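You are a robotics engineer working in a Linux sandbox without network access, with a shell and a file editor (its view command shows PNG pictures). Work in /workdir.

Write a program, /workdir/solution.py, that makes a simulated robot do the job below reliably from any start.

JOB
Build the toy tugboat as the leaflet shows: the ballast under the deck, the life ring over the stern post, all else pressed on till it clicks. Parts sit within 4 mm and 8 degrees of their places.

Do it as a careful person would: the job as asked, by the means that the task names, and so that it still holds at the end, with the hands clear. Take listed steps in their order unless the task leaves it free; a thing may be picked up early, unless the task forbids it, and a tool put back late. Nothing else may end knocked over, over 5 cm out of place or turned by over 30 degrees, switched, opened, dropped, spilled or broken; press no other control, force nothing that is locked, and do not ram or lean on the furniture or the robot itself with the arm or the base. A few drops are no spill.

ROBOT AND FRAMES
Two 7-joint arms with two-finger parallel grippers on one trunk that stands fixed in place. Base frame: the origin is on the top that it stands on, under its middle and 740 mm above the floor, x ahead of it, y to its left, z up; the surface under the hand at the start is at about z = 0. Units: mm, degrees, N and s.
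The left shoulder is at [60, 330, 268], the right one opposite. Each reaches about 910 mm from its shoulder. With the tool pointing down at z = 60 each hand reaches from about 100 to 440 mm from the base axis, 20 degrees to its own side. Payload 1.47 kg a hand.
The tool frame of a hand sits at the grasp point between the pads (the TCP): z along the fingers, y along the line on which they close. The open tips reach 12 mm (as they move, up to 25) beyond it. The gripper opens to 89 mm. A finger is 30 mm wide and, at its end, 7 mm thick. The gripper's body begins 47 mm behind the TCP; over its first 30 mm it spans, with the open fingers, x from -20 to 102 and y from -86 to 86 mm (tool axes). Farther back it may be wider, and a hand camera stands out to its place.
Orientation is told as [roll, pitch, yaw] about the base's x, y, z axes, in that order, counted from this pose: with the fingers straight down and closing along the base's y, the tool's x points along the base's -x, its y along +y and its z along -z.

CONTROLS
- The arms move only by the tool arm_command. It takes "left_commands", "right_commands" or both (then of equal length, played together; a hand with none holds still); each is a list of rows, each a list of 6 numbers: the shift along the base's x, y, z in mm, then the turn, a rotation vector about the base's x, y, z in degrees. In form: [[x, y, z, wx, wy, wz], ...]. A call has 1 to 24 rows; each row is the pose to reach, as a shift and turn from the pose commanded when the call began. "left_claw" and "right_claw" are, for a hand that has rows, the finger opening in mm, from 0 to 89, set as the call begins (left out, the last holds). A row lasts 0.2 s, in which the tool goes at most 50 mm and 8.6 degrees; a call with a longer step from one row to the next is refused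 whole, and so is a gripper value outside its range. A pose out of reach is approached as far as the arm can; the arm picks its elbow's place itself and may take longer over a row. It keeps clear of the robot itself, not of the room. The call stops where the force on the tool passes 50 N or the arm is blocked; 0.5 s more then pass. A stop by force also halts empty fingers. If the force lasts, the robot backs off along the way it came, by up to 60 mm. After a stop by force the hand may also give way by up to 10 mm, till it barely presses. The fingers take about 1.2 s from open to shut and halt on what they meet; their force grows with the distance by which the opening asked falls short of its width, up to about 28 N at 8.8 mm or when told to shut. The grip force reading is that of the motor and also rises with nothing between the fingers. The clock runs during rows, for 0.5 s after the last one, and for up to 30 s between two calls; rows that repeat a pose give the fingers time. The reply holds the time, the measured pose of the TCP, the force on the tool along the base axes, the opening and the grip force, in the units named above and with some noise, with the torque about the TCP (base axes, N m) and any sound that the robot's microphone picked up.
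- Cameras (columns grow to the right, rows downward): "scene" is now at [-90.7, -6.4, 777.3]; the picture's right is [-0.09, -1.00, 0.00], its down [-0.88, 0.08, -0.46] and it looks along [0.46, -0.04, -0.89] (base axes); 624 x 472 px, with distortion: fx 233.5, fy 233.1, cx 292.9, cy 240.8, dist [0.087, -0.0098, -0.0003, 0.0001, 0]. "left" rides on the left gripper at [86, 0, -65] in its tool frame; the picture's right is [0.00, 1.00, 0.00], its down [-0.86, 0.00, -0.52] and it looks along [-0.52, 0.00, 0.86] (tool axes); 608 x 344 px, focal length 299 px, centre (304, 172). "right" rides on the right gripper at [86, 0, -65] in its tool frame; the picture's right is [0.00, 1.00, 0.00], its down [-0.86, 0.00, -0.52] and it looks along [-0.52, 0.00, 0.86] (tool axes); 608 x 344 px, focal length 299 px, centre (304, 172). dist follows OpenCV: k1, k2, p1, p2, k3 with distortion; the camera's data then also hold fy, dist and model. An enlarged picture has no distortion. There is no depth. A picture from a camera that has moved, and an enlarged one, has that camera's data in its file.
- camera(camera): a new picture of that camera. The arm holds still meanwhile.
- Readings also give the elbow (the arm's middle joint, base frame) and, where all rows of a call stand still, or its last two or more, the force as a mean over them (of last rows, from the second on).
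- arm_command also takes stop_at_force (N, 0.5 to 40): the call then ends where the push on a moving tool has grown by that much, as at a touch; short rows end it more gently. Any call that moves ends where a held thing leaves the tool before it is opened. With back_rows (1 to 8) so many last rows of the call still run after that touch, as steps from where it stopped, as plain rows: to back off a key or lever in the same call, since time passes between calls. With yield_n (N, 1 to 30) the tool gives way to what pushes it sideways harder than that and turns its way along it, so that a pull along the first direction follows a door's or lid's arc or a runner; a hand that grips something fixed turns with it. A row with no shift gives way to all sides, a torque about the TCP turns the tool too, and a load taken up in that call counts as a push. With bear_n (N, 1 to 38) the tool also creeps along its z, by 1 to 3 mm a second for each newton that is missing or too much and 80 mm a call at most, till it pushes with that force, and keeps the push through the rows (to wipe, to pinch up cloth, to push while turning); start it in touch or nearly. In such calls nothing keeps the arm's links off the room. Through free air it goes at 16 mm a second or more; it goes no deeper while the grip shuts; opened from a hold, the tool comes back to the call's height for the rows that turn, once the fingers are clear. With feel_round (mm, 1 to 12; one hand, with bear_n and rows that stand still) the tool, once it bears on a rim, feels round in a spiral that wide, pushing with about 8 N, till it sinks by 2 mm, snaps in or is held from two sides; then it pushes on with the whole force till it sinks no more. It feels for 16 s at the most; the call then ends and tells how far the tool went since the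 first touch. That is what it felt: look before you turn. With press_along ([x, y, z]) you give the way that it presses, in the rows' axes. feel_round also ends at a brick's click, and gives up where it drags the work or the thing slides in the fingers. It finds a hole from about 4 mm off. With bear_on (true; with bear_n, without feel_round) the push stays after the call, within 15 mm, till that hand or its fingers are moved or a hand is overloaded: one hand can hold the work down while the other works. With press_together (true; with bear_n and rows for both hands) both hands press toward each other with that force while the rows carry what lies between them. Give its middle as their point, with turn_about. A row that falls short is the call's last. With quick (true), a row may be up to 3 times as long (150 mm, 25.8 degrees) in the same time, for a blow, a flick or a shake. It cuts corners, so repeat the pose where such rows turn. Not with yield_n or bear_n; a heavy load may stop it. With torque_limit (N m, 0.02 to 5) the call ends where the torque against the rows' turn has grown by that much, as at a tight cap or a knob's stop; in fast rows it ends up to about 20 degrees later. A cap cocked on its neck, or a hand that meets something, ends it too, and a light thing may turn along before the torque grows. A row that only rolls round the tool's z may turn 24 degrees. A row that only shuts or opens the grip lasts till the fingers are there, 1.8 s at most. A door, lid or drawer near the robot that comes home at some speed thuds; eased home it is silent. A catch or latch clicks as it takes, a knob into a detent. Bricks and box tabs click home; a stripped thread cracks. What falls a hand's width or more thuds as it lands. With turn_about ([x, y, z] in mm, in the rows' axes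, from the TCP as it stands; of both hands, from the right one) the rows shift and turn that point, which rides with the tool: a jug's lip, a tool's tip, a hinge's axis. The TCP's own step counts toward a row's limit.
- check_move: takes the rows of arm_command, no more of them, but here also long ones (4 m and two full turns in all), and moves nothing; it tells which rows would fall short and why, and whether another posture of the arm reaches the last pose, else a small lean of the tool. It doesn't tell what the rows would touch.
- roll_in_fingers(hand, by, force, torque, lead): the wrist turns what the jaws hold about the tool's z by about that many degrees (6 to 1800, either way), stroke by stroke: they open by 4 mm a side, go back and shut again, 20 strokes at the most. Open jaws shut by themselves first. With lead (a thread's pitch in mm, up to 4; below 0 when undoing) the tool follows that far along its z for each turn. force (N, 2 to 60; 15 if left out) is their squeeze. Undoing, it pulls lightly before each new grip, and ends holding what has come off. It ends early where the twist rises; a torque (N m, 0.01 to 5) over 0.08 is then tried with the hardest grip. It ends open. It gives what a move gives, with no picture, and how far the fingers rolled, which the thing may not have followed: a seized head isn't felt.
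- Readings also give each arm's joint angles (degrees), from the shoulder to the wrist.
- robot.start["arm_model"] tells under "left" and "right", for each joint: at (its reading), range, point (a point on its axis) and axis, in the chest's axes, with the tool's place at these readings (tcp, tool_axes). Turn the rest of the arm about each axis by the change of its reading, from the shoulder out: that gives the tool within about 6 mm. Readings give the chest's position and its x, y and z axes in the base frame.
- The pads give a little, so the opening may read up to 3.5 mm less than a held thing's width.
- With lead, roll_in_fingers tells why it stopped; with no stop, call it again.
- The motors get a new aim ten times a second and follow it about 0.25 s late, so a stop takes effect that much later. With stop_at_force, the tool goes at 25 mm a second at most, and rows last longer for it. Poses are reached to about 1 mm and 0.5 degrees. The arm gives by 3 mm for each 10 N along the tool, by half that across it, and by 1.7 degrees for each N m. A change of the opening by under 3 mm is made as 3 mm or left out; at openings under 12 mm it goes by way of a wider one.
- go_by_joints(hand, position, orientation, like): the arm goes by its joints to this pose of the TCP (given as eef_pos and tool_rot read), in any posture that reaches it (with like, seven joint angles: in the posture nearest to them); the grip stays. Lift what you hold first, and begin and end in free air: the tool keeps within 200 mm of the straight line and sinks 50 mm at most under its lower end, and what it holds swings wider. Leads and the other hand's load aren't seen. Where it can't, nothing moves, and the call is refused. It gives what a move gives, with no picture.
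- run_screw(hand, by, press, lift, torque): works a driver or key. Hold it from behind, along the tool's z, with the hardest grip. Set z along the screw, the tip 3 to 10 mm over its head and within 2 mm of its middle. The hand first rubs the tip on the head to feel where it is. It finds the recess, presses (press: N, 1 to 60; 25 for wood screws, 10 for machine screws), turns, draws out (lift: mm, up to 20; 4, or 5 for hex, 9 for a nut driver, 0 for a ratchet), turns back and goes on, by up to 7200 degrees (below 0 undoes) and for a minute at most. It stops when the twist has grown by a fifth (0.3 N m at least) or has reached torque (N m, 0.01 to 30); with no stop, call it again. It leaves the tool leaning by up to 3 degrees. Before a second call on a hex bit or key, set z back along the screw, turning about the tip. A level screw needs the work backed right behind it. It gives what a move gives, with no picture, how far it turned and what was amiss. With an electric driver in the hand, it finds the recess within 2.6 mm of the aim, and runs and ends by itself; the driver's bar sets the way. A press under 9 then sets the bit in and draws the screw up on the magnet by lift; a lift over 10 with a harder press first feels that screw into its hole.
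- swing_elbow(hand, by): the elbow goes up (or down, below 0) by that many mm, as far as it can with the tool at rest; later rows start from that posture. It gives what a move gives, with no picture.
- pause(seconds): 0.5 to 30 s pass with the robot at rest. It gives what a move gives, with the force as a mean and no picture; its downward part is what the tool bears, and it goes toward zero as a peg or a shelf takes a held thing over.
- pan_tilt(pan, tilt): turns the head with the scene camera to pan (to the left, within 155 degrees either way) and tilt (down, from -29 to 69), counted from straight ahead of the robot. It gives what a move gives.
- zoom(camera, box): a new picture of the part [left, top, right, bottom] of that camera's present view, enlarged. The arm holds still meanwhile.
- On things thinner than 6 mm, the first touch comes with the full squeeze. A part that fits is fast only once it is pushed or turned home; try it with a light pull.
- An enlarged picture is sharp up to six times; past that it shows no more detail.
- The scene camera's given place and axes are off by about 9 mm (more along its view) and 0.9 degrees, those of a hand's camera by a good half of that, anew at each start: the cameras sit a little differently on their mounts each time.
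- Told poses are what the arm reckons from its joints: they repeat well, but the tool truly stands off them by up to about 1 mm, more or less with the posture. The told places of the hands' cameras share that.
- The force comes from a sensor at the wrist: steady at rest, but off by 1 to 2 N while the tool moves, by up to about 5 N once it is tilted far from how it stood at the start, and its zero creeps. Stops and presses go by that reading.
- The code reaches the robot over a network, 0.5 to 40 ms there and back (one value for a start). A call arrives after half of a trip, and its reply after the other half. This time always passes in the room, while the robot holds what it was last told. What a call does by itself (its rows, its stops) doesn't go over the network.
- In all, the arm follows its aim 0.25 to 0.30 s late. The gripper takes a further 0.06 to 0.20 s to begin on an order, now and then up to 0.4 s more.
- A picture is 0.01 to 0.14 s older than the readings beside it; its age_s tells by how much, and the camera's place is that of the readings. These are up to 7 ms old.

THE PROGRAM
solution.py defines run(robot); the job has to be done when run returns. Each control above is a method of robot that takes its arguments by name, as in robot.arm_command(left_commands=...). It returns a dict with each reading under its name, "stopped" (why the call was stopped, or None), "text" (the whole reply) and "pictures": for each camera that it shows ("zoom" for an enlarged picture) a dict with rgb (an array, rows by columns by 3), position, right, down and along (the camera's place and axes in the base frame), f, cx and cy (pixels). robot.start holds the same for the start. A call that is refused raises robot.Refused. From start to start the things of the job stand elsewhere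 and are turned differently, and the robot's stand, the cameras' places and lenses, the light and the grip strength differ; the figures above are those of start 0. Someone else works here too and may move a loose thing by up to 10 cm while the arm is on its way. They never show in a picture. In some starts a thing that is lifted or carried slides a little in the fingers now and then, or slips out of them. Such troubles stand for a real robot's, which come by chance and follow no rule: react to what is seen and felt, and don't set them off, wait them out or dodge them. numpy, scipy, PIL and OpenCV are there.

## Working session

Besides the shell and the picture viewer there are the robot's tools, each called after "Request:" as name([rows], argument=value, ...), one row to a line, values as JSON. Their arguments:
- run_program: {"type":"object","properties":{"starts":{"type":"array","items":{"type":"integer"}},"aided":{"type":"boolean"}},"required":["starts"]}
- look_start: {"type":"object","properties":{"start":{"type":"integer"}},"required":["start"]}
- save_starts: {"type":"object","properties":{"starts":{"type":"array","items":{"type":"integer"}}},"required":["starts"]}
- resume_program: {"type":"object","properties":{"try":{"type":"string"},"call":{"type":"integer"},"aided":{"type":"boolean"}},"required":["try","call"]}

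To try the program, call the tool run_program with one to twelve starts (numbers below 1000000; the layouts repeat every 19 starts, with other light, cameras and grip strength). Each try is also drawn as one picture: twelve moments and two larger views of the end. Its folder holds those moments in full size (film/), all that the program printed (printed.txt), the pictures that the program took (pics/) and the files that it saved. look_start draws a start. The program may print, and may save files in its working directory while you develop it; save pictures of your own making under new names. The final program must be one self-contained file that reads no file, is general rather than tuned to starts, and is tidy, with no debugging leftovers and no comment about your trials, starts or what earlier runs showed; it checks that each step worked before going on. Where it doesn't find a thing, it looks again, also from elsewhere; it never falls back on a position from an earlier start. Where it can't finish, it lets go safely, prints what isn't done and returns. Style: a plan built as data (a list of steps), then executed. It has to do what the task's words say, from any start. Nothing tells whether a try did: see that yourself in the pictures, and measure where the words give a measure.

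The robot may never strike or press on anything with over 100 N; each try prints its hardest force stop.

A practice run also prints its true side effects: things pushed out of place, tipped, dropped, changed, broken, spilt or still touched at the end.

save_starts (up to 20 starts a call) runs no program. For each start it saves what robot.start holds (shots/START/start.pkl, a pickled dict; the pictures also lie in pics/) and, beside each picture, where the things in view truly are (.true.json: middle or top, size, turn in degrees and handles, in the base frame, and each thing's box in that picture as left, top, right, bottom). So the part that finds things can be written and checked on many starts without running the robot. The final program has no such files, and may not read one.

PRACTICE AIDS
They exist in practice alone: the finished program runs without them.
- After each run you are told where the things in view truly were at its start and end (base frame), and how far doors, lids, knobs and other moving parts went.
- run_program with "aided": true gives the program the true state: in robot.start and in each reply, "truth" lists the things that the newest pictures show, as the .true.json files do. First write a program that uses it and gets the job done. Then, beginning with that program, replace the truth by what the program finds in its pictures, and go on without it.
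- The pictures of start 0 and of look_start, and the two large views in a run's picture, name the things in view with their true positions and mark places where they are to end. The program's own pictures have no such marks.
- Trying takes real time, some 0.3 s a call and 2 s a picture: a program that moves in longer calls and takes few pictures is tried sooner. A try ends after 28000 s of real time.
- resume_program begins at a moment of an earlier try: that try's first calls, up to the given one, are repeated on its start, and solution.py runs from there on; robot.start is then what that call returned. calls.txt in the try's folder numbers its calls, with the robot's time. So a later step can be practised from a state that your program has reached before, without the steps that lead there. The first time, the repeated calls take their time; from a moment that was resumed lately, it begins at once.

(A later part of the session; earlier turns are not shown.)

```bash
cd /workdir && ls src && wc -l src/*.py && cat src/60_job.py
```

```text
10_geometry.py
20_toy.py
30_vision.py
34_colours.py
36_relief.py
38_arm.py
40_hand.py
42_planning.py
50_table.py
60_job.py
   177 src/10_geometry.py
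    96 src/20_toy.py
   309 src/30_vision.py
   127 src/34_colours.py
    57 src/36_relief.py
    78 src/38_arm.py
   189 src/40_hand.py
   161 src/42_planning.py
   127 src/50_table.py
   705 src/60_job.py
  2026 total

# ---------------------------------------------------------------- getting about

PARKED = (380, 80, 350, 0, 0, 0)
LOOKOUTS = [(radius, bearing, 400, 0, -25, 0) for radius, bearing in ((270, 30), (470, -5), (330, -55), (250, -15))]


@dataclass
class Load:
    """A part in a hand; `held` is its pose in the tool's frame."""
    hand: Hand
    part: Thing
    width: float
    held: np.ndarray
    misses: int = 0

    @property
    def points(self):
        return carry(self.held, self.part.points)

    @property
    def pose(self):
        return self.hand.pose @ self.held

    @property
    def is_sidelong(self):
        return lean_of(self.held) < 135

    @property
    def hides_boat(self):
        return self.part is DECK or self.is_sidelong

    def tool_for(self, pose):
        return pose @ inverse(self.held)


class Mover:
    """Takes the hands over the table, one at a time."""

    def __init__(self, robot):
        readings = dict(robot.start)
        self.hands = [Hand(robot, readings, side) for side in ("left", "right")]
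        self.table, self.load = Table(), None
        self.hints = {}    # where to look first for the things that have been lost

    def stance(self, hand, stance):
        """A stance of the left arm as a pose of either hand."""
        return hand.arm.poses(np.multiply(stance, [1, np.sign(hand.arm.foot[1]), 1, 1, 1, 1]))

    def is_parked(self, hand):
        return distance(hand.pose, self.stance(hand, PARKED)) < 30

    def park(self, hand):
        if self.is_parked(hand):
            return
        parked = self.stance(hand, PARKED)
        with suppress(Setback):
            self.travel(hand, parked)
        if not self.is_parked(hand):
            self.step(hand, raised(hand.pose, max(380 - hand.pose[2, 3], 0)), pace=25)
            hand.go_by_joints(parked)
        elif hand.swivel > 25:
            with suppress(Setback):
                hand.go_by_joints(parked)

    def wake(self):
        """Raises the hands and turns their cameras outward."""
        for hand in self.hands:
            first = hand.arm.stances(hand.pose)
            wrist = -hand.arm.axes[0, 2] * hand.joints[6]
            first[3] = wrist + wrap(first[3] - wrist)
            self.step(hand, raised(hand.pose, max(340 - first[2], 0)), pace=25)
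            first[2] = hand.pose[2, 3]
            hand.follow(hand.arm.poses(np.linspace(first, [*first[:3], 0, 0, 0], 200)))

    def clear(self):
        """Takes both hands out of the way."""
        for hand in sorted(self.hands, key=lambda hand: -abs(hand.pose[1, 3])):
            self.park(hand)

    def other_than(self, hand):
        return next(other for other in self.hands if other is not hand)

    def make_way(self, hand):
        self.park(self.other_than(hand))

    def outline(self, hand, gap=None, load=None):
        """The points of a hand and of what it holds, which may slide a little."""
        gap = min(round(hand.gap if gap is None else gap), 79)
        if load is None:
            load = self.load.points if self.load and self.load.hand is hand else np.zeros((0, 3))
        return np.vstack([finger_points(gap, 1.0)[::5], body_points(gap), load, load + [0, 0, 6]])

    def find_way(self, hand, legs, relief):
        """A way for the first of some legs, if the arm can go them all.

        A leg is the pose at its end, the pose to which the tool sinks from there, and the hand's points."""
        start, marks, ways = hand.pose, [], []
        for end, goal, points in legs:
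            found = routes(hand.arm, start, end, points, relief, self.table.top())[:3]
            way = next((way for way in found if hand.can([*marks, *way[::25], goal])), None)
            if way is None:
                return None
            start, marks, ways = goal, [*marks, *way[::25], goal], [*ways, way]
        return ways[0]

    def go(self, hand, way, end, claw=None):
        """Rises to a way, follows it and sinks to its end."""
        arrived = distance(hand.pose, way[0]) < 3 or not hand.move(way[0], pace=25)["stopped"]
        arrived = arrived and hand.follow(way, claw)
        arrived = arrived and (distance(hand.pose, end) < 3 or not hand.move(end, pace=25)["stopped"])
        self.check_load()
        if not arrived or distance(hand.pose, end) > 6:
            raise Setback(f"the {hand.side} hand fell short of its aim")
        with suppress(Setback):
            hand.lift_elbow()

    def step(self, hand, end, pace):
        """A short, straight move."""
        stopped = hand.move(end, pace)["stopped"]
        self.check_load()
        if stopped or distance(hand.pose, end) > 4:
            raise Setback(f"the {hand.side} hand fell short of its aim")

    def travel(self, hand, end):
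        way = self.find_way(hand, [(end, end, self.outline(hand))], self.table.relief())
        if way is None:
            raise Setback(f"the {hand.side} hand has no free way")
        self.go(hand, way, end)

    def visit(self, hand, poses, costs):
        """Goes to the best of some poses that the hand can get to."""
        self.make_way(hand)
        relief = self.table.relief()
        costs = costs + strain(hand.arm, poses, min(round(hand.gap), 79), relief)
        for pose in poses[np.argsort(costs)[:min(10, np.isfinite(costs).sum())]]:
            way = self.find_way(hand, [(pose, pose, self.outline(hand))], relief)
            if way is not None:
                return self.go(hand, way, pose)
        raise Setback(f"the {hand.side} hand can't get to where it has to")

    def look_at(self, hand, point, reach, twist=0, tilts=(-30, -15, 0), aside=0, leeway=180):
        poses = vantages(hand.arm, point, reach, tilts, aside)
        off = np.abs(wrap(hand.arm.stances(poses)[:, 3] - twist))
        self.visit(hand, poses, np.where(off <= leeway, off / 12, np.inf))

    def hand_for(self, point):
        if self.load:
            return self.load.hand
        reaches = [np.linalg.norm((point - hand.arm.foot)[:2]) for hand in self.hands]
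        costs = [abs(own - 380) + 3 * max(260 - other, 0) + 100 * self.is_parked(hand)
                 for hand, own, other in zip(self.hands, reaches, reaches[::-1])]
        return self.hands[np.argmin(costs)]

    def check_load(self):
        load = self.load
        if load and load.hand.gap < load.width - 4:
            self.load, self.hints[load.part] = None, load.pose
            load.hand.call("pause", seconds=2)
            raise Setback(f"the {load.part.name} slipped out of the fingers")


# ---------------------------------------------------------------- finding things

class Finder(Mover):
    """Keeps what is known of the table true."""

    sights = ()

    def survey(self):
        """Looks over the whole table."""
        sights = []
        for hand in [self.load.hand] if self.load else sorted(self.hands, key=self.is_parked):
            self.make_way(hand)
            self.open_up(hand)
            views = []
            for stance in LOOKOUTS:
                self.travel(hand, self.stance(hand, stance))
                views.append(hand.look())
            hand.wood = wood_tint(views)
            sights += [Sight(view) for view in views]
        if not self.load:
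            self.sights, self.table.unknown = sights, carve(sights)
        self.table.notice(sights, self.load and self.load.part)
        return sights

    def open_up(self, hand):
        """Takes empty fingers out of the camera's view."""
        if not self.load and hand.gap < 80:
            hand.grip(89)

    def glance(self, point, twist):
        """Looks over the table round a point."""
        hand = self.hand_for(point)
        self.look_at(hand, point * [1, 1, 0], 350, twist, tilts=(-30, -15))
        self.open_up(hand)
        sights = [Sight(hand.look())]
        self.table.notice(sights, self.load and self.load.part)
        return sights

    def search(self, thing):
        """Makes sure that a thing's place is known: looks where it last was, then everywhere."""
        table, hint, examined = self.table, self.hints.get(thing), []
        looks = [] if hint is None else [partial(self.glance, hint[:3, 3], twist) for twist in (0, 90, -90)]
        for look in (*looks, self.survey):
            if thing in table.places:
                return
            try:
                sights = look()
            except Setback:
                continue
            if thing is HULL:
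                continue
            table.places.pop(thing, None)
            for lead in table.leads(sights, thing, hint):
                if thing not in table.places and len(examined) < 6 and all(
                        np.linalg.norm(carry(lead, thing.middle) - middle) > 20 for middle in examined):
                    examined.append(carry(lead, thing.middle))
                    self.examine(thing, lead)
        if thing not in table.places:
            raise Setback(f"the {thing.name} is nowhere to be seen")

    def examine(self, part, lead):
        """Looks from three sides at a part that may lie askew, and notes its place if it is there."""
        table, middle, views, sights = self.table, carry(lead, part.middle), [], []
        hand = self.hand_for(middle)
        for twist in (-80, 0, 80, 140, -140):
            if len(views) < 3:
                with suppress(Setback):
                    self.look_at(hand, middle, 210, twist, tilts=(-15, 0), leeway=35)
                    views.append(hand.look(carry(lead, part.points), 25))
                    sights.append(Sight(hand.look()))
        if views:
            pose, share = measure_freely(views, part, lead, table.around(part), table.floors(part))
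            if share > 0.7 and any(sight.bears_out(part, pose) for sight in sights):
                table.places[part] = pose
                table.faced.discard(part)

    def lose(self, thing, why):
        self.hints[thing] = self.table.places.pop(thing)
        raise Setback(why)

    def hidden_by(self, thing):
        """The shapes that may hide a thing."""
        return self.table.around(thing) + ([(self.load.part.shape, self.load.pose)] if self.load else [])

    def locate(self, hand, part):
        """Measures a loose part closely from where the hand is, however it lies."""
        table, known = self.table, self.table.places[part]
        sight, guesses = Sight(hand.look()), []
        for _, pose in sight.sightings(part, table.floors(part)):
            if len(guesses) < 5 and all(angle_between(pose, other) > 35 for other in guesses):
                guesses.append(pose)
        view = hand.look(carry(guesses[0] if guesses else known, part.points), 12)
        others = table.around(part)
        fits = [measure_widely(view, part, known, others), *(measure(view, part, guess, others) for guess in guesses)]
        pose, share = fits[0] if fits[0][1] > 0.85 and part in self.hints else likeliest([view], part, fits, others)
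        if share < 0.6:
            self.lose(part, f"the {part.name} isn't where it was")
        if distance(pose, known) > 12:
            table.faced.discard(part)
        yaws = range(360) if part.same_at is ANY_WAY else part.same_at
        table.places[part] = min((pose @ level(0, 0, 0, yaw) for yaw in yaws), key=lambda p: angle_between(p, known))
        table.notice([sight], part)

    def track_boat(self, hand, view=None):
        """Measures the boat anew: in a close picture if that will do, else in one of all of it. Gives that."""
        table = self.table
        boat, known, others = table.model(HULL), table.places[HULL], self.hidden_by(HULL)
        pose, share = measure(view, boat, known, others, 3.0) if view else (known, 0.0)
        if share < 0.75:
            view = hand.look(carry(known, boat.points), 10)
            pose, share = measure_widely(view, boat, known, others)
        if share < 0.65:
            self.lose(HULL, "the hull isn't where it was")
        table.places[HULL] = pose
        return view

    def calibrate(self, side):
        """Finds how a hand's camera sits on its mount, from the hull as seen in four ways."""
        hand = next(hand for hand in self.hands if hand.side == side)
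        self.search(HULL)
        hull, views = self.table.places[HULL], []
        for twist, aside in ((-100, 0), (0, -90), (0, 90), (100, 0)):
            self.look_at(hand, carry(hull, HULL.middle), 220, twist, (0,), aside)
            views.append(hand.look(carry(hull, HULL.points), 25))
        hand.learn_mount(views)
        pose, share = fit(views, HULL.shape, level(*hull[:2, 3], 0, yaw_of(hull)), [8, 8, FIXED, FIXED, FIXED, 5],
                          reaches=(16, 12, 8, 5, 3, 2, 1.2, 0.8, 0.6), camera=[4, 4, 8, 0.6, 0.6, 0.6])
        if share < 0.78:
            hand.correction = np.eye(4)
            self.lose(HULL, "the hull didn't show alike from all sides")
        self.table.places[HULL] = pose

    def chart(self):
        """Reads the survey's pictures again, now that the cameras are known."""
        hull = self.table.places[HULL]
        self.table.unknown, self.table.places = carve(self.sights), {HULL: hull}
        self.table.notice(self.sights, HULL)

    def face(self, part):
        """Goes round the sailor till its eyes show, and notes where it looks."""
        table = self.table
        hand = self.hand_for(table.places[part][:3, 3])
        for twist in (0, -70, -140, 70, 140):
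            try:
                self.look_at(hand, carry(table.places[part], part.middle), 160, twist, (0, 15, 30), leeway=35)
            except Setback:
                continue
            self.locate(hand, part)
            place = table.places[part]
            if lean_of(place) > 1:
                return
            yaw = gaze(hand.look(carry(place, part.points), 2), place, table.around(part))
            if yaw is not None:
                table.places[part] = level(*place[:3, 3], yaw)
                return table.faced.add(part)


# ---------------------------------------------------------------- taking and putting

class Builder(Finder):
    """Puts the parts on the boat."""

    def __init__(self, robot):
        super().__init__(robot)
        self.tried = {part: [] for part in PARTS}    # the grasps tried so far, as (hand, the tool's pose)
        self.doubts = []

    def spots(self, part, place):
        return self.table.spots(part, place[:3, 3], [hand.arm.foot for hand in self.hands])

    def goal_sets(self, part, place, mount, relief):
        """Where a part may go, the best first: its seat, a free spot on which it stands, its seat with the
        tool at any slant, a spot on which it lies. Gives the goals, how hard it is to go on from each of
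< truncated lines 358-416 >
...ut))
        if part in self.hints:
            with suppress(Setback):
                self.drag(part)
        self.lose(part, f"no hand can take the {part.name} where it lies")

    def point_at(self, hand, crown, relief):
        """Brings the tips of the shut fingers 45 mm over a point. Gives the pose in which they touch it."""
        poses = hand.arm.poses_at(crown, (-14, -7, 0, 7, 14, 21, 28))
        twist, tilt = hand.arm.stances(poses)[:, 3:5].round().T
        tips = np.c_[np.sign(tilt) * (FINGER_WIDTH / 2 - 1), 0 * tilt, 0 * tilt + finger_reach(0)]
        poses[:, :3, 3] -= (poses[:, :3, :3] @ tips[..., None])[..., 0]
        costs = strain(hand.arm, raised(poses, 1), 0, relief) + np.abs(twist - hand.arm.stances(hand.pose)[3]) / 60
        hand.grip(0)
        self.visit(hand, raised(poses, 45), costs)
        return raised(hand.pose, -45)

    def drag(self, part):
        """Draws a part toward free ground under the finger tips."""
        place, relief = self.table.places[part], self.table.relief(part)
        points, pulls = carry(place, part.points), np.c_[circle(35, corners=12), np.zeros(12)]
        swept = points + pulls[:, None, None] * np.array([0.3, 0.6, 1])[:, None, None]
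        crowding = sum(np.maximum(relief.under(heights, swept) - swept[..., 2], 0).mean((1, 2))
                       for heights in (relief.exact, relief.spread, relief.wide))
        crown = np.r_[carry(place, part.middle)[:2], points[:, 2].max()]
        hand = self.hand_for(crown)
        crowding += np.abs(np.linalg.norm((crown + pulls - hand.arm.foot)[:, :2], axis=1) - 380) / 70
        goal, idle = self.point_at(hand, crown, relief), hand.force
        if hand.touch(raised(goal, -np.ptp(points[:, 2])), pace=2):
            hand.drag(pulls[crowding.argmin()], idle)
        self.withdraw(hand)

    def fetch(self, part, mount):
        table = self.table
        for hand in self.hands:
            if hand.swivel > 75:
                self.park(hand)
        hand, grasp, way = self.choose_grasp(part, mount)
        planned = table.places[part] @ grasp.tool
        self.tried[part].append((hand, planned))
        self.go(hand, way, raised(planned, 60), grasp.width + OPEN_BY)
        self.locate(hand, part)
        place = table.places[part]
        take = place @ grasp.tool
        if (distance(take, planned) > 15 or angle_between(take, planned) > 20
                or np.isinf(grasp_strains(hand.arm, [grasp], place, table.relief(part))[0])):
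            self.tried[part].pop()
            raise Setback(f"the {part.name} needs another grasp")
        self.step(hand, raised(take, 45), pace=15)
        hand.touch(take, pace=2)
        pose, share = measure(hand.look(carry(place, part.points), 8), part, place, table.around(part), 3.0)
        if distance(hand.pose, take) > 2 or share < 0.55 or distance(pose, place) > 3:
            self.withdraw(hand)
            self.lose(part, f"the fingers didn't get round the {part.name}")
        hand.grip(0)
        view = hand.look(carry(place, part.points), 8)
        pose, share = measure(view, part, pose, table.around(part), 2.0)
        if abs(hand.gap - grasp.width) > 1.6 or share < 0.5:
            self.let_go(hand, grasp.width + OPEN_BY)
            self.lose(part, f"the fingers didn't close on the {part.name} as they should")
        self.load = Load(hand, part, grasp.width, inverse(view.tool) @ pose)
        del table.places[part]
        self.step(hand, raised(take, 60), pace=20)

    def withdraw(self, hand):
        hand.move(raised(hand.pose, max(50, self.table.top() + 25 - hand.pose[2, 3])), pace=20)

    def let_go(self, hand, opening):
        hand.grip(opening)
        self.load = None
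        self.withdraw(hand)

    def deliver(self, mount):
        """Takes the load to its seat; failing that, to a free spot."""
        load, table = self.load, self.table
        hand, part, relief = load.hand, load.part, table.relief()
        grasp = Grasp(inverse(load.held), load.width, 0)
        for goals, prospects, steepest in self.goal_sets(part, load.pose, mount and load.misses < 3, relief):
            options = transfers(hand.arm, [grasp], barred([grasp], steepest + 3), goals, prospects, relief)
            for _, _, goal in sorted(options, key=lambda option: option[0])[:8]:
                end = load.tool_for(self.above(part, goal))
                way = self.find_way(hand, [(end, load.tool_for(goal), self.outline(hand, load.width))], relief)
                if way is not None:
                    self.go(hand, way, end)
                    seated = distance(goal, table.seat(part)) < 1
                    return self.insert(inverse(table.places[HULL]) @ goal) if seated else self.put_down(goal)
        self.release()
        raise Setback(f"there was no way on with the {part.name}")

    def release(self):
        """Lowers the load, however it hangs, till it touches, over free ground if the hand can get there."""
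        load = self.load
        hand = load.hand
        spots = [level(*spot, 110) for spot in self.spots(load.part, load.pose)]
        stances = hand.arm.stances(np.array([hand.pose, *spots]))
        stances[:, 3:] = stances[0, 3:]
        with suppress(Setback):
            self.visit(hand, hand.arm.poses(stances), 10.0 * (np.arange(len(stances)) == 0))
        hand.touch(raised(hand.pose, -hand.pose[2, 3]), pace=2)
        self.hints[load.part] = load.pose
        self.let_go(hand, load.width + OPEN_BY)

    def follow_slip(self, view):
        """Measures where the load now sits in the fingers."""
        load = self.load
        pose, share = measure_slip(view, load.part, view.tool @ load.held, self.table.around(load.part))
        if share > 0.6:
            load.held = inverse(view.tool) @ pose

    def put_down(self, goal):
        load = self.load
        hand = load.hand
        self.follow_slip(hand.look(carry(load.pose, load.part.points), 12))
        self.step(hand, load.tool_for(raised(goal, 12)), pace=15)
        hand.touch(load.tool_for(raised(goal, -10)), pace=1)
        self.check_load()
        self.table.places[load.part] = goal
        self.let_go(hand, load.width + OPEN_BY)

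    def offset(self, on_hull):
        """Measures the load and what it is to sit on in one picture. Gives how far it is from its seat."""
        load, table = self.load, self.table
        hand, part = load.hand, load.part
        self.check_load()
        view = hand.look(np.vstack([carry(pose, part.points) for pose in (load.pose, table.seat(part))]), 22)
        self.follow_slip(view)
        if not load.hides_boat:
            self.track_boat(hand, view)
        return (load.pose - table.places[HULL] @ on_hull)[:3, 3]

    def insert(self, on_hull):
        """Lowers the load onto its seat, presses it home and lets go."""
        load, table = self.load, self.table
        hand, part = load.hand, load.part

        def over_seat(height):
            return load.tool_for(raised(table.places[HULL] @ on_hull, height))

        height, before = load.pose[2, 3] - part.seat[2], table.places[HULL]
        if load.hides_boat:
            self.step_aside(hand)
        self.follow_slip(hand.look(carry(load.pose, part.points), 12))
        self.track_boat(hand)
        if distance(table.places[HULL], before) > 25 or angle_between(table.places[HULL], before) > 10:
            raise Setback("the hull has been moved")
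        self.step(hand, over_seat(height), pace=25)
        self.step(hand, over_seat(part.entry + 10), pace=15)
        if np.linalg.norm(self.offset(on_hull)[:2]) > 6:
            raise Setback("the hull has been moved")
        self.step(hand, over_seat(part.entry + 3), pace=5)
        clicks, idle, held = hand.clicks, hand.force, load.held
        if not self.work_in(on_hull):
            load.misses, load.held = load.misses + 1, held
            hand.move(raised(hand.pose, part.entry + 10), pace=8)
            self.check_load()
            self.follow_slip(hand.look(carry(load.pose, part.points), 22))
            raise Setback(f"the {part.name} didn't go onto its seat")
        if part.clicks and hand.clicks <= clicks:
            self.press(hand, idle, (18, 24, 29))
        self.let_go(hand, load.width + 7)
        table.places[part] = table.places[HULL] @ on_hull
        if hand.clicks > clicks:
            table.add_to_boat(part)

    def step_aside(self, hand):
        """Takes the load out of the way between the camera and the hull."""
        shifts = [(0, side, -120) for side in (0, -50, 50)] if self.load.is_sidelong else [(0, -70, 0), (0, 70, 0)]
        sides = np.array([hand.pose @ frame(shift) for shift in shifts])
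        self.step(hand, sides[np.argmin(strain(hand.arm, sides, self.load.width, self.table.relief()))], pace=40)

    def work_in(self, on_hull):
        """Lowers the load and stirs it where it catches. Gives whether it has come to rest on its seat."""
        hand, radii, lowest = self.load.hand, [0.8, 1.5, 2.2, 3.0], self.load.part.entry + 10
        while radii:
            hand.touch(raised(hand.aim, -lowest - 6))
            *aside, height = self.offset(on_hull)
            if height < 3 or np.hypot(*aside) > 4:
                return abs(height) < 3 and np.hypot(*aside) < 4
            hand.stir(radii[0] if height < lowest - 0.7 else radii.pop(0))
            lowest = min(lowest, height)
        return False

    def press(self, hand, idle, forces):
        """Pushes harder and harder till it clicks or the fingers slide, then eases off."""
        clicks, height = hand.clicks, hand.pose[2, 3]
        for force in forces:
            hand.bear(force, idle)
            if hand.clicks > clicks or hand.pose[2, 3] < height - 6:
                break
        hand.bear(2, idle)

    def press_from_above(self, hand, part):
        """Presses a part home with the tips of the shut fingers. Gives whether it clicked."""
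        table = self.table
        crown = carry(table.seat(part), (12, 0, 14) if part is DECK else (0, 0, part.height))
        before, relief = table.places[HULL], table.relief()
        try:
            goal = self.point_at(hand, crown, relief)
        except Setback:
            hand = self.other_than(hand)
            goal = self.point_at(hand, crown, relief)
        self.check_seat(hand, part)
        goal = table.places[HULL] @ inverse(before) @ goal
        self.step(hand, raised(goal, 8), pace=15)
        clicks, idle = hand.clicks, hand.force
        if hand.touch(raised(goal, -8)):
            self.press(hand, idle, (20, 29, 36, 42, 45))
        self.withdraw(hand)
        self.check_seat(hand, part)
        return hand.clicks > clicks

    def check_seat(self, hand, part):
        """Makes sure that a part shows on its seat; till it clicks, it may stand a little higher."""
        table = self.table
        on_hull = inverse(table.places[HULL]) @ table.places[part]
        view = self.track_boat(hand)
        known = table.places[HULL] @ level(*on_hull[:2, 3], part.seat[2], yaw_of(on_hull))
        pose, share = best_of(measure(view, part, raised(known, rise), table.around(part), 3.0) for rise in (0, 1.5))
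        table.places[part] = level(*pose[:2, 3], part.seat[2], yaw_of(pose))
        if share < 0.5 or not table.is_seated(part):
            self.lose(part, f"the {part.name} isn't on its seat")

    def secure(self, part):
        """Adds a part that is on its seat to the boat; if it has still to click, presses it home first."""
        seat = self.table.seat(part)
        hand = min(self.hands, key=lambda hand: distance(hand.pose, seat))
        if distance(hand.pose, seat) > 130:
            hand = self.hand_for(seat[:3, 3])
            self.look_at(hand, seat[:3, 3], 200)
        self.check_seat(hand, part)
        if part.clicks and not any(self.press_from_above(hand, part) for _ in range(2)):
            self.doubts.append(f"the {part.name} made no click")
        self.table.add_to_boat(part)

    def mount(self, part):
        table = self.table
        for turn in range(6):
            self.search(HULL)
            ready = True
            if not self.load:
                self.search(part)
                if table.is_seated(part):
                    return self.secure(part)
                if part is SAILOR and part not in table.faced:
                    if lean_of(table.places[part]) < 1:
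                        self.face(part)
                    ready = part in table.faced or turn > 3
                self.fetch(part, ready)
            self.deliver(ready)
            if part in table.mounted:
                return
        raise Setback(f"the {part.name} can't be taken to its seat")

    def inspect(self):
        """Looks at the boat from its sides till every part has shown on its seat, but for the two that
        the deck and the roof cover."""
        table, unseen = self.table, [part for part in PARTS if part not in (BALLAST, WHEELHOUSE)]
        self.search(HULL)
        hand = self.hand_for(table.places[HULL][:3, 3])
        for twist in (0, -80, 80):
            with suppress(Setback):
                self.look_at(hand, carry(table.places[HULL], (0, 0, 60)), 230, twist, tilts=(15, 25))
            self.open_up(hand)
            view = self.track_boat(hand)
            fits = {part: measure(view, part, table.seat(part), table.around(part), 2.0) for part in unseen}
            unseen = [part for part, (pose, share) in fits.items()
                      if share < 0.7 or distance(pose, table.seat(part)) > 3]
            if not unseen:
                return
        self.doubts += [f"the {part.name} didn't show on its seat" for part in unseen]

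    def give_up(self):
        """Puts down what is in the hand and takes the hands away."""
        with suppress(*TROUBLES):
            if self.load:
                self.release()
        with suppress(*TROUBLES):
            self.clear()


# ---------------------------------------------------------------- the plan

TROUBLES = (Setback, ArithmeticError, LookupError, ValueError, RuntimeError, cv2.error)
TRIES = 10
PLAN = [
    (Builder.wake,),
    (Builder.clear,),
    (Builder.survey,),
    (Builder.calibrate, "right"),
    (Builder.calibrate, "left"),
    (Builder.chart,),
    *((Builder.mount, part) for part in PARTS),
    (Builder.inspect,),
    (Builder.clear,),
]


def run(robot):
    builder = Builder(robot)
    for action, *arguments in PLAN:
        for _ in range(TRIES):
            try:
                action(builder, *arguments)
                break
            except TROUBLES as trouble:
                print(f"Setback: {trouble}.")
        else:
            builder.give_up()
            missing = ", ".join(part.name for part in builder.table.missing()) or "nothing"
            print(f"Gave up at the step '{action.__name__}'. Not on the boat: {missing}.")
            return
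    print(f"Maybe not done: {'; '.join(builder.doubts)}." if builder.doubts else "The tugboat is built.")
```

```bash
cd /workdir && cat src/42_planning.py && cat dev/d2.py
```

```text
# ---------------------------------------------------------------- choosing grasps and ways

OPEN_BY = 8.0    # how much wider than a part the fingers stand on their way to it
SIDELONG = (15, 22, 30, 45, 60, 68, 75, 82, 90, 105, 112, 120, 135, 150, 158, 165)
PAD_SETTINGS = [(0, 0, False), (180, 0, False), *product((-14, -7, 7, 14), (3,), (False,)),
                *product((-28, -21, -14, 14, 21, 28), (11,), (False,)),
                *product((*SIDELONG, *np.negative(SIDELONG)), (12,), (True,))]


@lru_cache(None)
def finger_points(gap, margin):
    """Points on both fingers, from closed on `gap` to opened a little, in the tool's frame."""
    back, x, out, side = grid((0, 4, 9, 15, 22, 30, 40), np.linspace(-1, 1, 9), (0, 0.5, 1), (-1, 1)).T
    y = gap / 2 + out * (OPEN_BY / 2 + 7 + 0.4 * back + margin)
    return np.c_[x * (FINGER_WIDTH / 2 + margin), side * y, finger_reach(gap) - back]


@lru_cache(None)
def body_points(gap):
    """Points on the gripper's links, body and camera and on the wrist, in the tool's frame."""
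    half = max(58.0, (gap + OPEN_BY) / 2 + 42)
    return np.vstack([grid((-15, 15), (-half + 14, -gap / 2 - 12, gap / 2 + 12, half - 14), (-28,)),
                      grid((-20, 0, 20), np.linspace(-half, half, 11), (-47, -77)),
                      grid((40, 56, 72, 88, 104), (-30, -10, 10, 30), (-45, -72, -100)),
                      *(np.c_[circle(45, corners=14), np.full(14, z)] for z in (-100, -135, -170, -210, -250))])


def strain(arm, poses, gap, relief):
    """How ill poses suit an arm with its fingers `gap` apart: without end where it falls short or hits a thing."""
    fingers, body = carry(poses, finger_points(gap, -0.5)), carry(poses, body_points(gap))
    free = (relief.headroom(relief.exact, fingers) > 0.4) & (relief.headroom(relief.spread, body) > 5)
    costs = np.full(len(poses), np.inf)
    if not free.any():
        return costs
    poses, body = poses[free], body[free]
    joints, shortfall = arm.solve(poses)
    radius = arm.stances(poses)[:, 0]
    slack = np.minimum(joints - arm.limits[:, 0], arm.limits[:, 1] - joints)
    other_foot = np.linalg.norm(poses[:, :2, 3] - arm.foot[:2] * [1, -1], axis=1)
    cost = (0.08 * np.degrees(np.arccos(np.clip(-poses[:, 2, 2], -1, 1))) + 0.5 * (joints[:, 6] / 90) ** 2
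            + (np.maximum(radius - 570, 0) / 60) ** 2 + np.maximum(240 - other_foot, 0) ** 2 / 600
            + np.maximum(8 - slack[:, :6].min(1), 0) / 3
            + sum(price * (relief.headroom(relief.exact, carry(poses, finger_points(gap, margin))) < 0.4)
                  for margin, price in ((1.0, 4.0), (4.0, 1.5)))
            + 1.5 * (relief.headroom(relief.wide, body) < 15))
    clear = relief.headroom(relief.wide, arm.forearm(joints)) > 55
    costs[free] = np.where((shortfall < 1) & (slack[:, 6] > 12) & clear, cost, np.inf)
    return costs


def pad_place(part, grip, tilt, play, on_side):
    """Where the finger tips go on a grip's strip for a tilted tool, as (sideways, height), and how long a stretch
    of it lies within `play` of the pads' middle. Their corners stay off whatever the part could rest on."""
    sine, cosine = np.sin(np.radians(tilt)), np.cos(np.radians(tilt))
    ahead, across = np.array([sine, -cosine]), np.array([cosine, sine])
    rise = FINGER_WIDTH / 2 * abs(sine)
    tips = grid(np.arange(-16, 17), grip.low + rise + np.arange(-24, grip.high - grip.low + 12))
    corners = tips[:, None] + np.outer((-0.5, 0.5), FINGER_WIDTH * across)
    allowed = np.ones(len(tips), bool)
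    if abs(tilt) <= 90:
        allowed &= corners[..., 1].min(1) >= grip.low - 0.01
    if abs(tilt) > 90:
        allowed &= corners[..., 1].max(1) <= part.height - 1
    if on_side:
        allowed &= (np.sign(tilt) * corners[..., 0]).max(1) <= np.abs(part.points[:, :2]).max(0).min() - 1
    strip = grid((0,), np.arange(grip.low + 0.25, grip.high, 0.5)) - tips[:, None]
    depth, side = -strip @ ahead, strip @ across
    covered = (depth >= 2.5 * sine ** 2) & (depth <= 30) & (np.abs(side) <= play + 0.1)
    stretch = np.minimum(0.5 * covered.sum(1), 16) * allowed
    best = np.argmax(stretch - 0.04 * (np.abs(side) * covered).max(1) - 0.03 * (depth * covered).max(1))
    return tips[best], stretch[best]


@dataclass(frozen=True, eq=False)
class Grasp:
    tool: np.ndarray    # the tool's pose in the part's frame
    width: float
    cost: float

    @property
    def lean(self):
        return 180 - lean_of(self.tool)


@lru_cache(None)
def grasps_of(part):
    grasps = []
    for grip, (tilt, play, on_side) in product(part.grips, PAD_SETTINGS):
        (sideways, height), stretch = pad_place(part, grip, tilt, play, on_side)
        tool = frame((sideways, 0, height), (0, -tilt, 0)) @ DOWN @ frame((0, 0, -finger_reach(grip.width)))
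        if stretch >= 3.5:
            cost = 0.1 * (16 - stretch) + 0.9 * max(7.5 - stretch, 0) ** 2 + 0.04 * play + 1.5 * on_side
            dodges = [(-9, 0, 0), (9, 0, 0)] if tilt == 0 else [(0, 0, -5)] if 60 <= abs(tilt) <= 120 else []
            grasps += [Grasp(level(grip.x, 0, 0, yaw) @ tool @ frame(dodge), grip.width, cost + abs(sum(dodge)) / 3)
                       for yaw in grip.yaws for dodge in ((0, 0, 0), *dodges)]
    return grasps


def barred(grasps, steepest):
    return np.array([0 if grasp.lean < steepest else np.inf for grasp in grasps])


def grasp_strains(arm, grasps, poses, relief):
    """The strain of each grasp on a part in the pose that goes with it."""
    tools = poses @ np.array([grasp.tool for grasp in grasps])
    widths, costs = np.array([grasp.width for grasp in grasps]), np.full(len(grasps), np.inf)
    sensible = (tools[:, 2, 2] < -0.05) & (np.abs(tools[:, 2, 1]) < 0.4)
    for width in set(widths[sensible]):
        chosen = sensible & (widths == width)
        distinct, index = np.unique(tools[chosen].round(4), axis=0, return_inverse=True)
        strains = [strain(arm, batch, width, relief) for batch in np.array_split(distinct, 1 + len(distinct) // 500)]
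        costs[chosen] = np.concatenate(strains)[index.ravel()] + 10 * np.abs(tools[chosen, 2, 1])
    return costs


def strain_table(arm, grasps, poses, relief):
    """The strain of every grasp (columns) on a part in every pose (rows)."""
    strains = grasp_strains(arm, grasps * len(poses), np.repeat(poses, len(grasps), axis=0), relief)
    return strains.reshape(len(poses), len(grasps))


def transfers(arm, grasps, costs, goals, prospects, relief):
    """The ways for grasps to take a part to one of the goals, as (cost, grasp, goal)."""
    able, open_goals = np.flatnonzero(np.isfinite(costs)), np.flatnonzero(np.isfinite(prospects))
    if not len(able) or not len(open_goals):
        return []
    totals = strain_table(arm, [grasps[k] for k in able], np.array(goals)[open_goals], relief)
    totals += costs[able] + prospects[open_goals, None]
    return [(totals[j, k], grasps[able[k]], goals[open_goals[j]]) for j, k in np.argwhere(np.isfinite(totals))]


def routes(arm, start, end, points, relief, floor):
    """Ways from pose to pose on which the tool's points pass over everything and over `floor`; the best first."""
    first, last = arm.stances(np.array([start, end]))
    t = np.linspace(0, 1, 41)
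    line = start[:2, 3] + np.outer(t, end[:2, 3] - start[:2, 3]) - arm.foot[:2]
    straight, found = np.linspace(first, last, len(t)), []
    straight[:, 0], straight[:, 1] = np.hypot(*line.T), np.degrees(np.arctan2(line[:, 1], line[:, 0]))
    for middle_radius in (None, 240, 320, 420, 520):
        stances = straight.copy() if middle_radius is None else np.linspace(first, last, len(t))
        if middle_radius is not None:
            stances[:, 0] += (middle_radius - stances[:, 0]) * np.minimum(1, 1.3 * np.sin(np.pi * t))
        along = np.r_[0, np.cumsum(np.linalg.norm(np.diff(arm.poses(stances)[:, :2, 3], axis=0), axis=1))]
        swept = carry(arm.poses(stances), points)
        needed = stances[:, 2] + (np.maximum(relief.under(relief.spread, swept) + 15, floor) - swept[..., 2]).max(1)
        needed = np.maximum(needed, np.maximum(np.r_[needed[1:], 0], np.r_[0, needed[:-1]]))
        apart = np.abs(along - along[:, None]) + 100 * np.abs(t - t[:, None])
        stances[:, 2] = np.maximum(stances[:, 2], (needed - apart + np.minimum(apart, 30)).max(1))
        joints, shortfall = arm.solve(arm.poses(stances[::2]))
        if shortfall.max() < 1 and relief.headroom(relief.wide, arm.forearm(joints)).min() > 55:
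            fine = np.transpose([np.interp(np.linspace(0, 1, 201), t, column) for column in stances.T])
            found.append((along[-1] + 3 * stances[:, 2].max(), arm.poses(fine)))
    return [way for _, way in sorted(found, key=lambda route: route[0])]


def vantages(arm, point, reach, tilts, aside):
    """Poses of the tool from which its camera has a point before it, `reach` away and clear of the fingers."""
    poses = arm.poses_at(point, tilts)
    poses[:, :3, 3] -= poses[:, :3, :3] @ carry(CAMERA_MOUNT, (aside, -0.1 * reach, reach))
    return poses
exec(open('dev/off.py').read())
sys.path.insert(0,"/workdir")
from mont import mont
def state(L,n):
    e=[e for e in L if e['tag']=='state' and e['n']>=n][0]; t=Table(); N={k.name:k for k in (HULL,*PARTS)}
    t.places={N[k]:p for k,p in e['places'].items()}; t.trays=e['trays']; t.mounted=[N[k] for k in e['mounted']]; t.unknown=np.kron(e['unknown'],np.ones((8,8))).astype(np.float32)
    return t,{N[k]:p for k,p in e['hints'].items()}
if __name__=='__main__':
  cases=[(76,126,DECK,(254,110,20)),(77,136,DECK,(461,233,11)),(78,323,FUNNEL_TOP,None),(84,144,FUNNEL,(289,-201,12)),(93,182,FUNNEL,(162,-12,12))]
  ims=[]
  for s,n,part,p in cases:
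    L=load(f'020_start{s}'); t,H=state(L,n); S=[Sight(mkview(e)) for e in L if e['tag']=='sight' and n<e['n']<n+20][:3]
    t0=time.time(); leads=t.leads(S[:1],part,H[part]); print(s,len(S),[show(l).round() for l in leads[:2]+leads[-1:]],p,round(time.time()-t0,1))
    g=(leads or t.leads(S,part,None))[0]; mid=carry(g,part.middle); t0=time.time(); V=[x.view for x in S]
    pose,share=measure_freely(V,part,g,t.around(part),t.floors(part)); print('   ',show(pose),carry(pose,part.middle),share,round(time.time()-t0,1))
    for v in V:
        im=overlay(v,[(part.shape,pose)],None); ims.append(cv2.resize(cv2.getRectSubPix(im,(200,130),tuple(map(float,v.project(mid)))),None,fx=2,fy=2))
  mont(ims,'/tmp/m.png',3,400)
```

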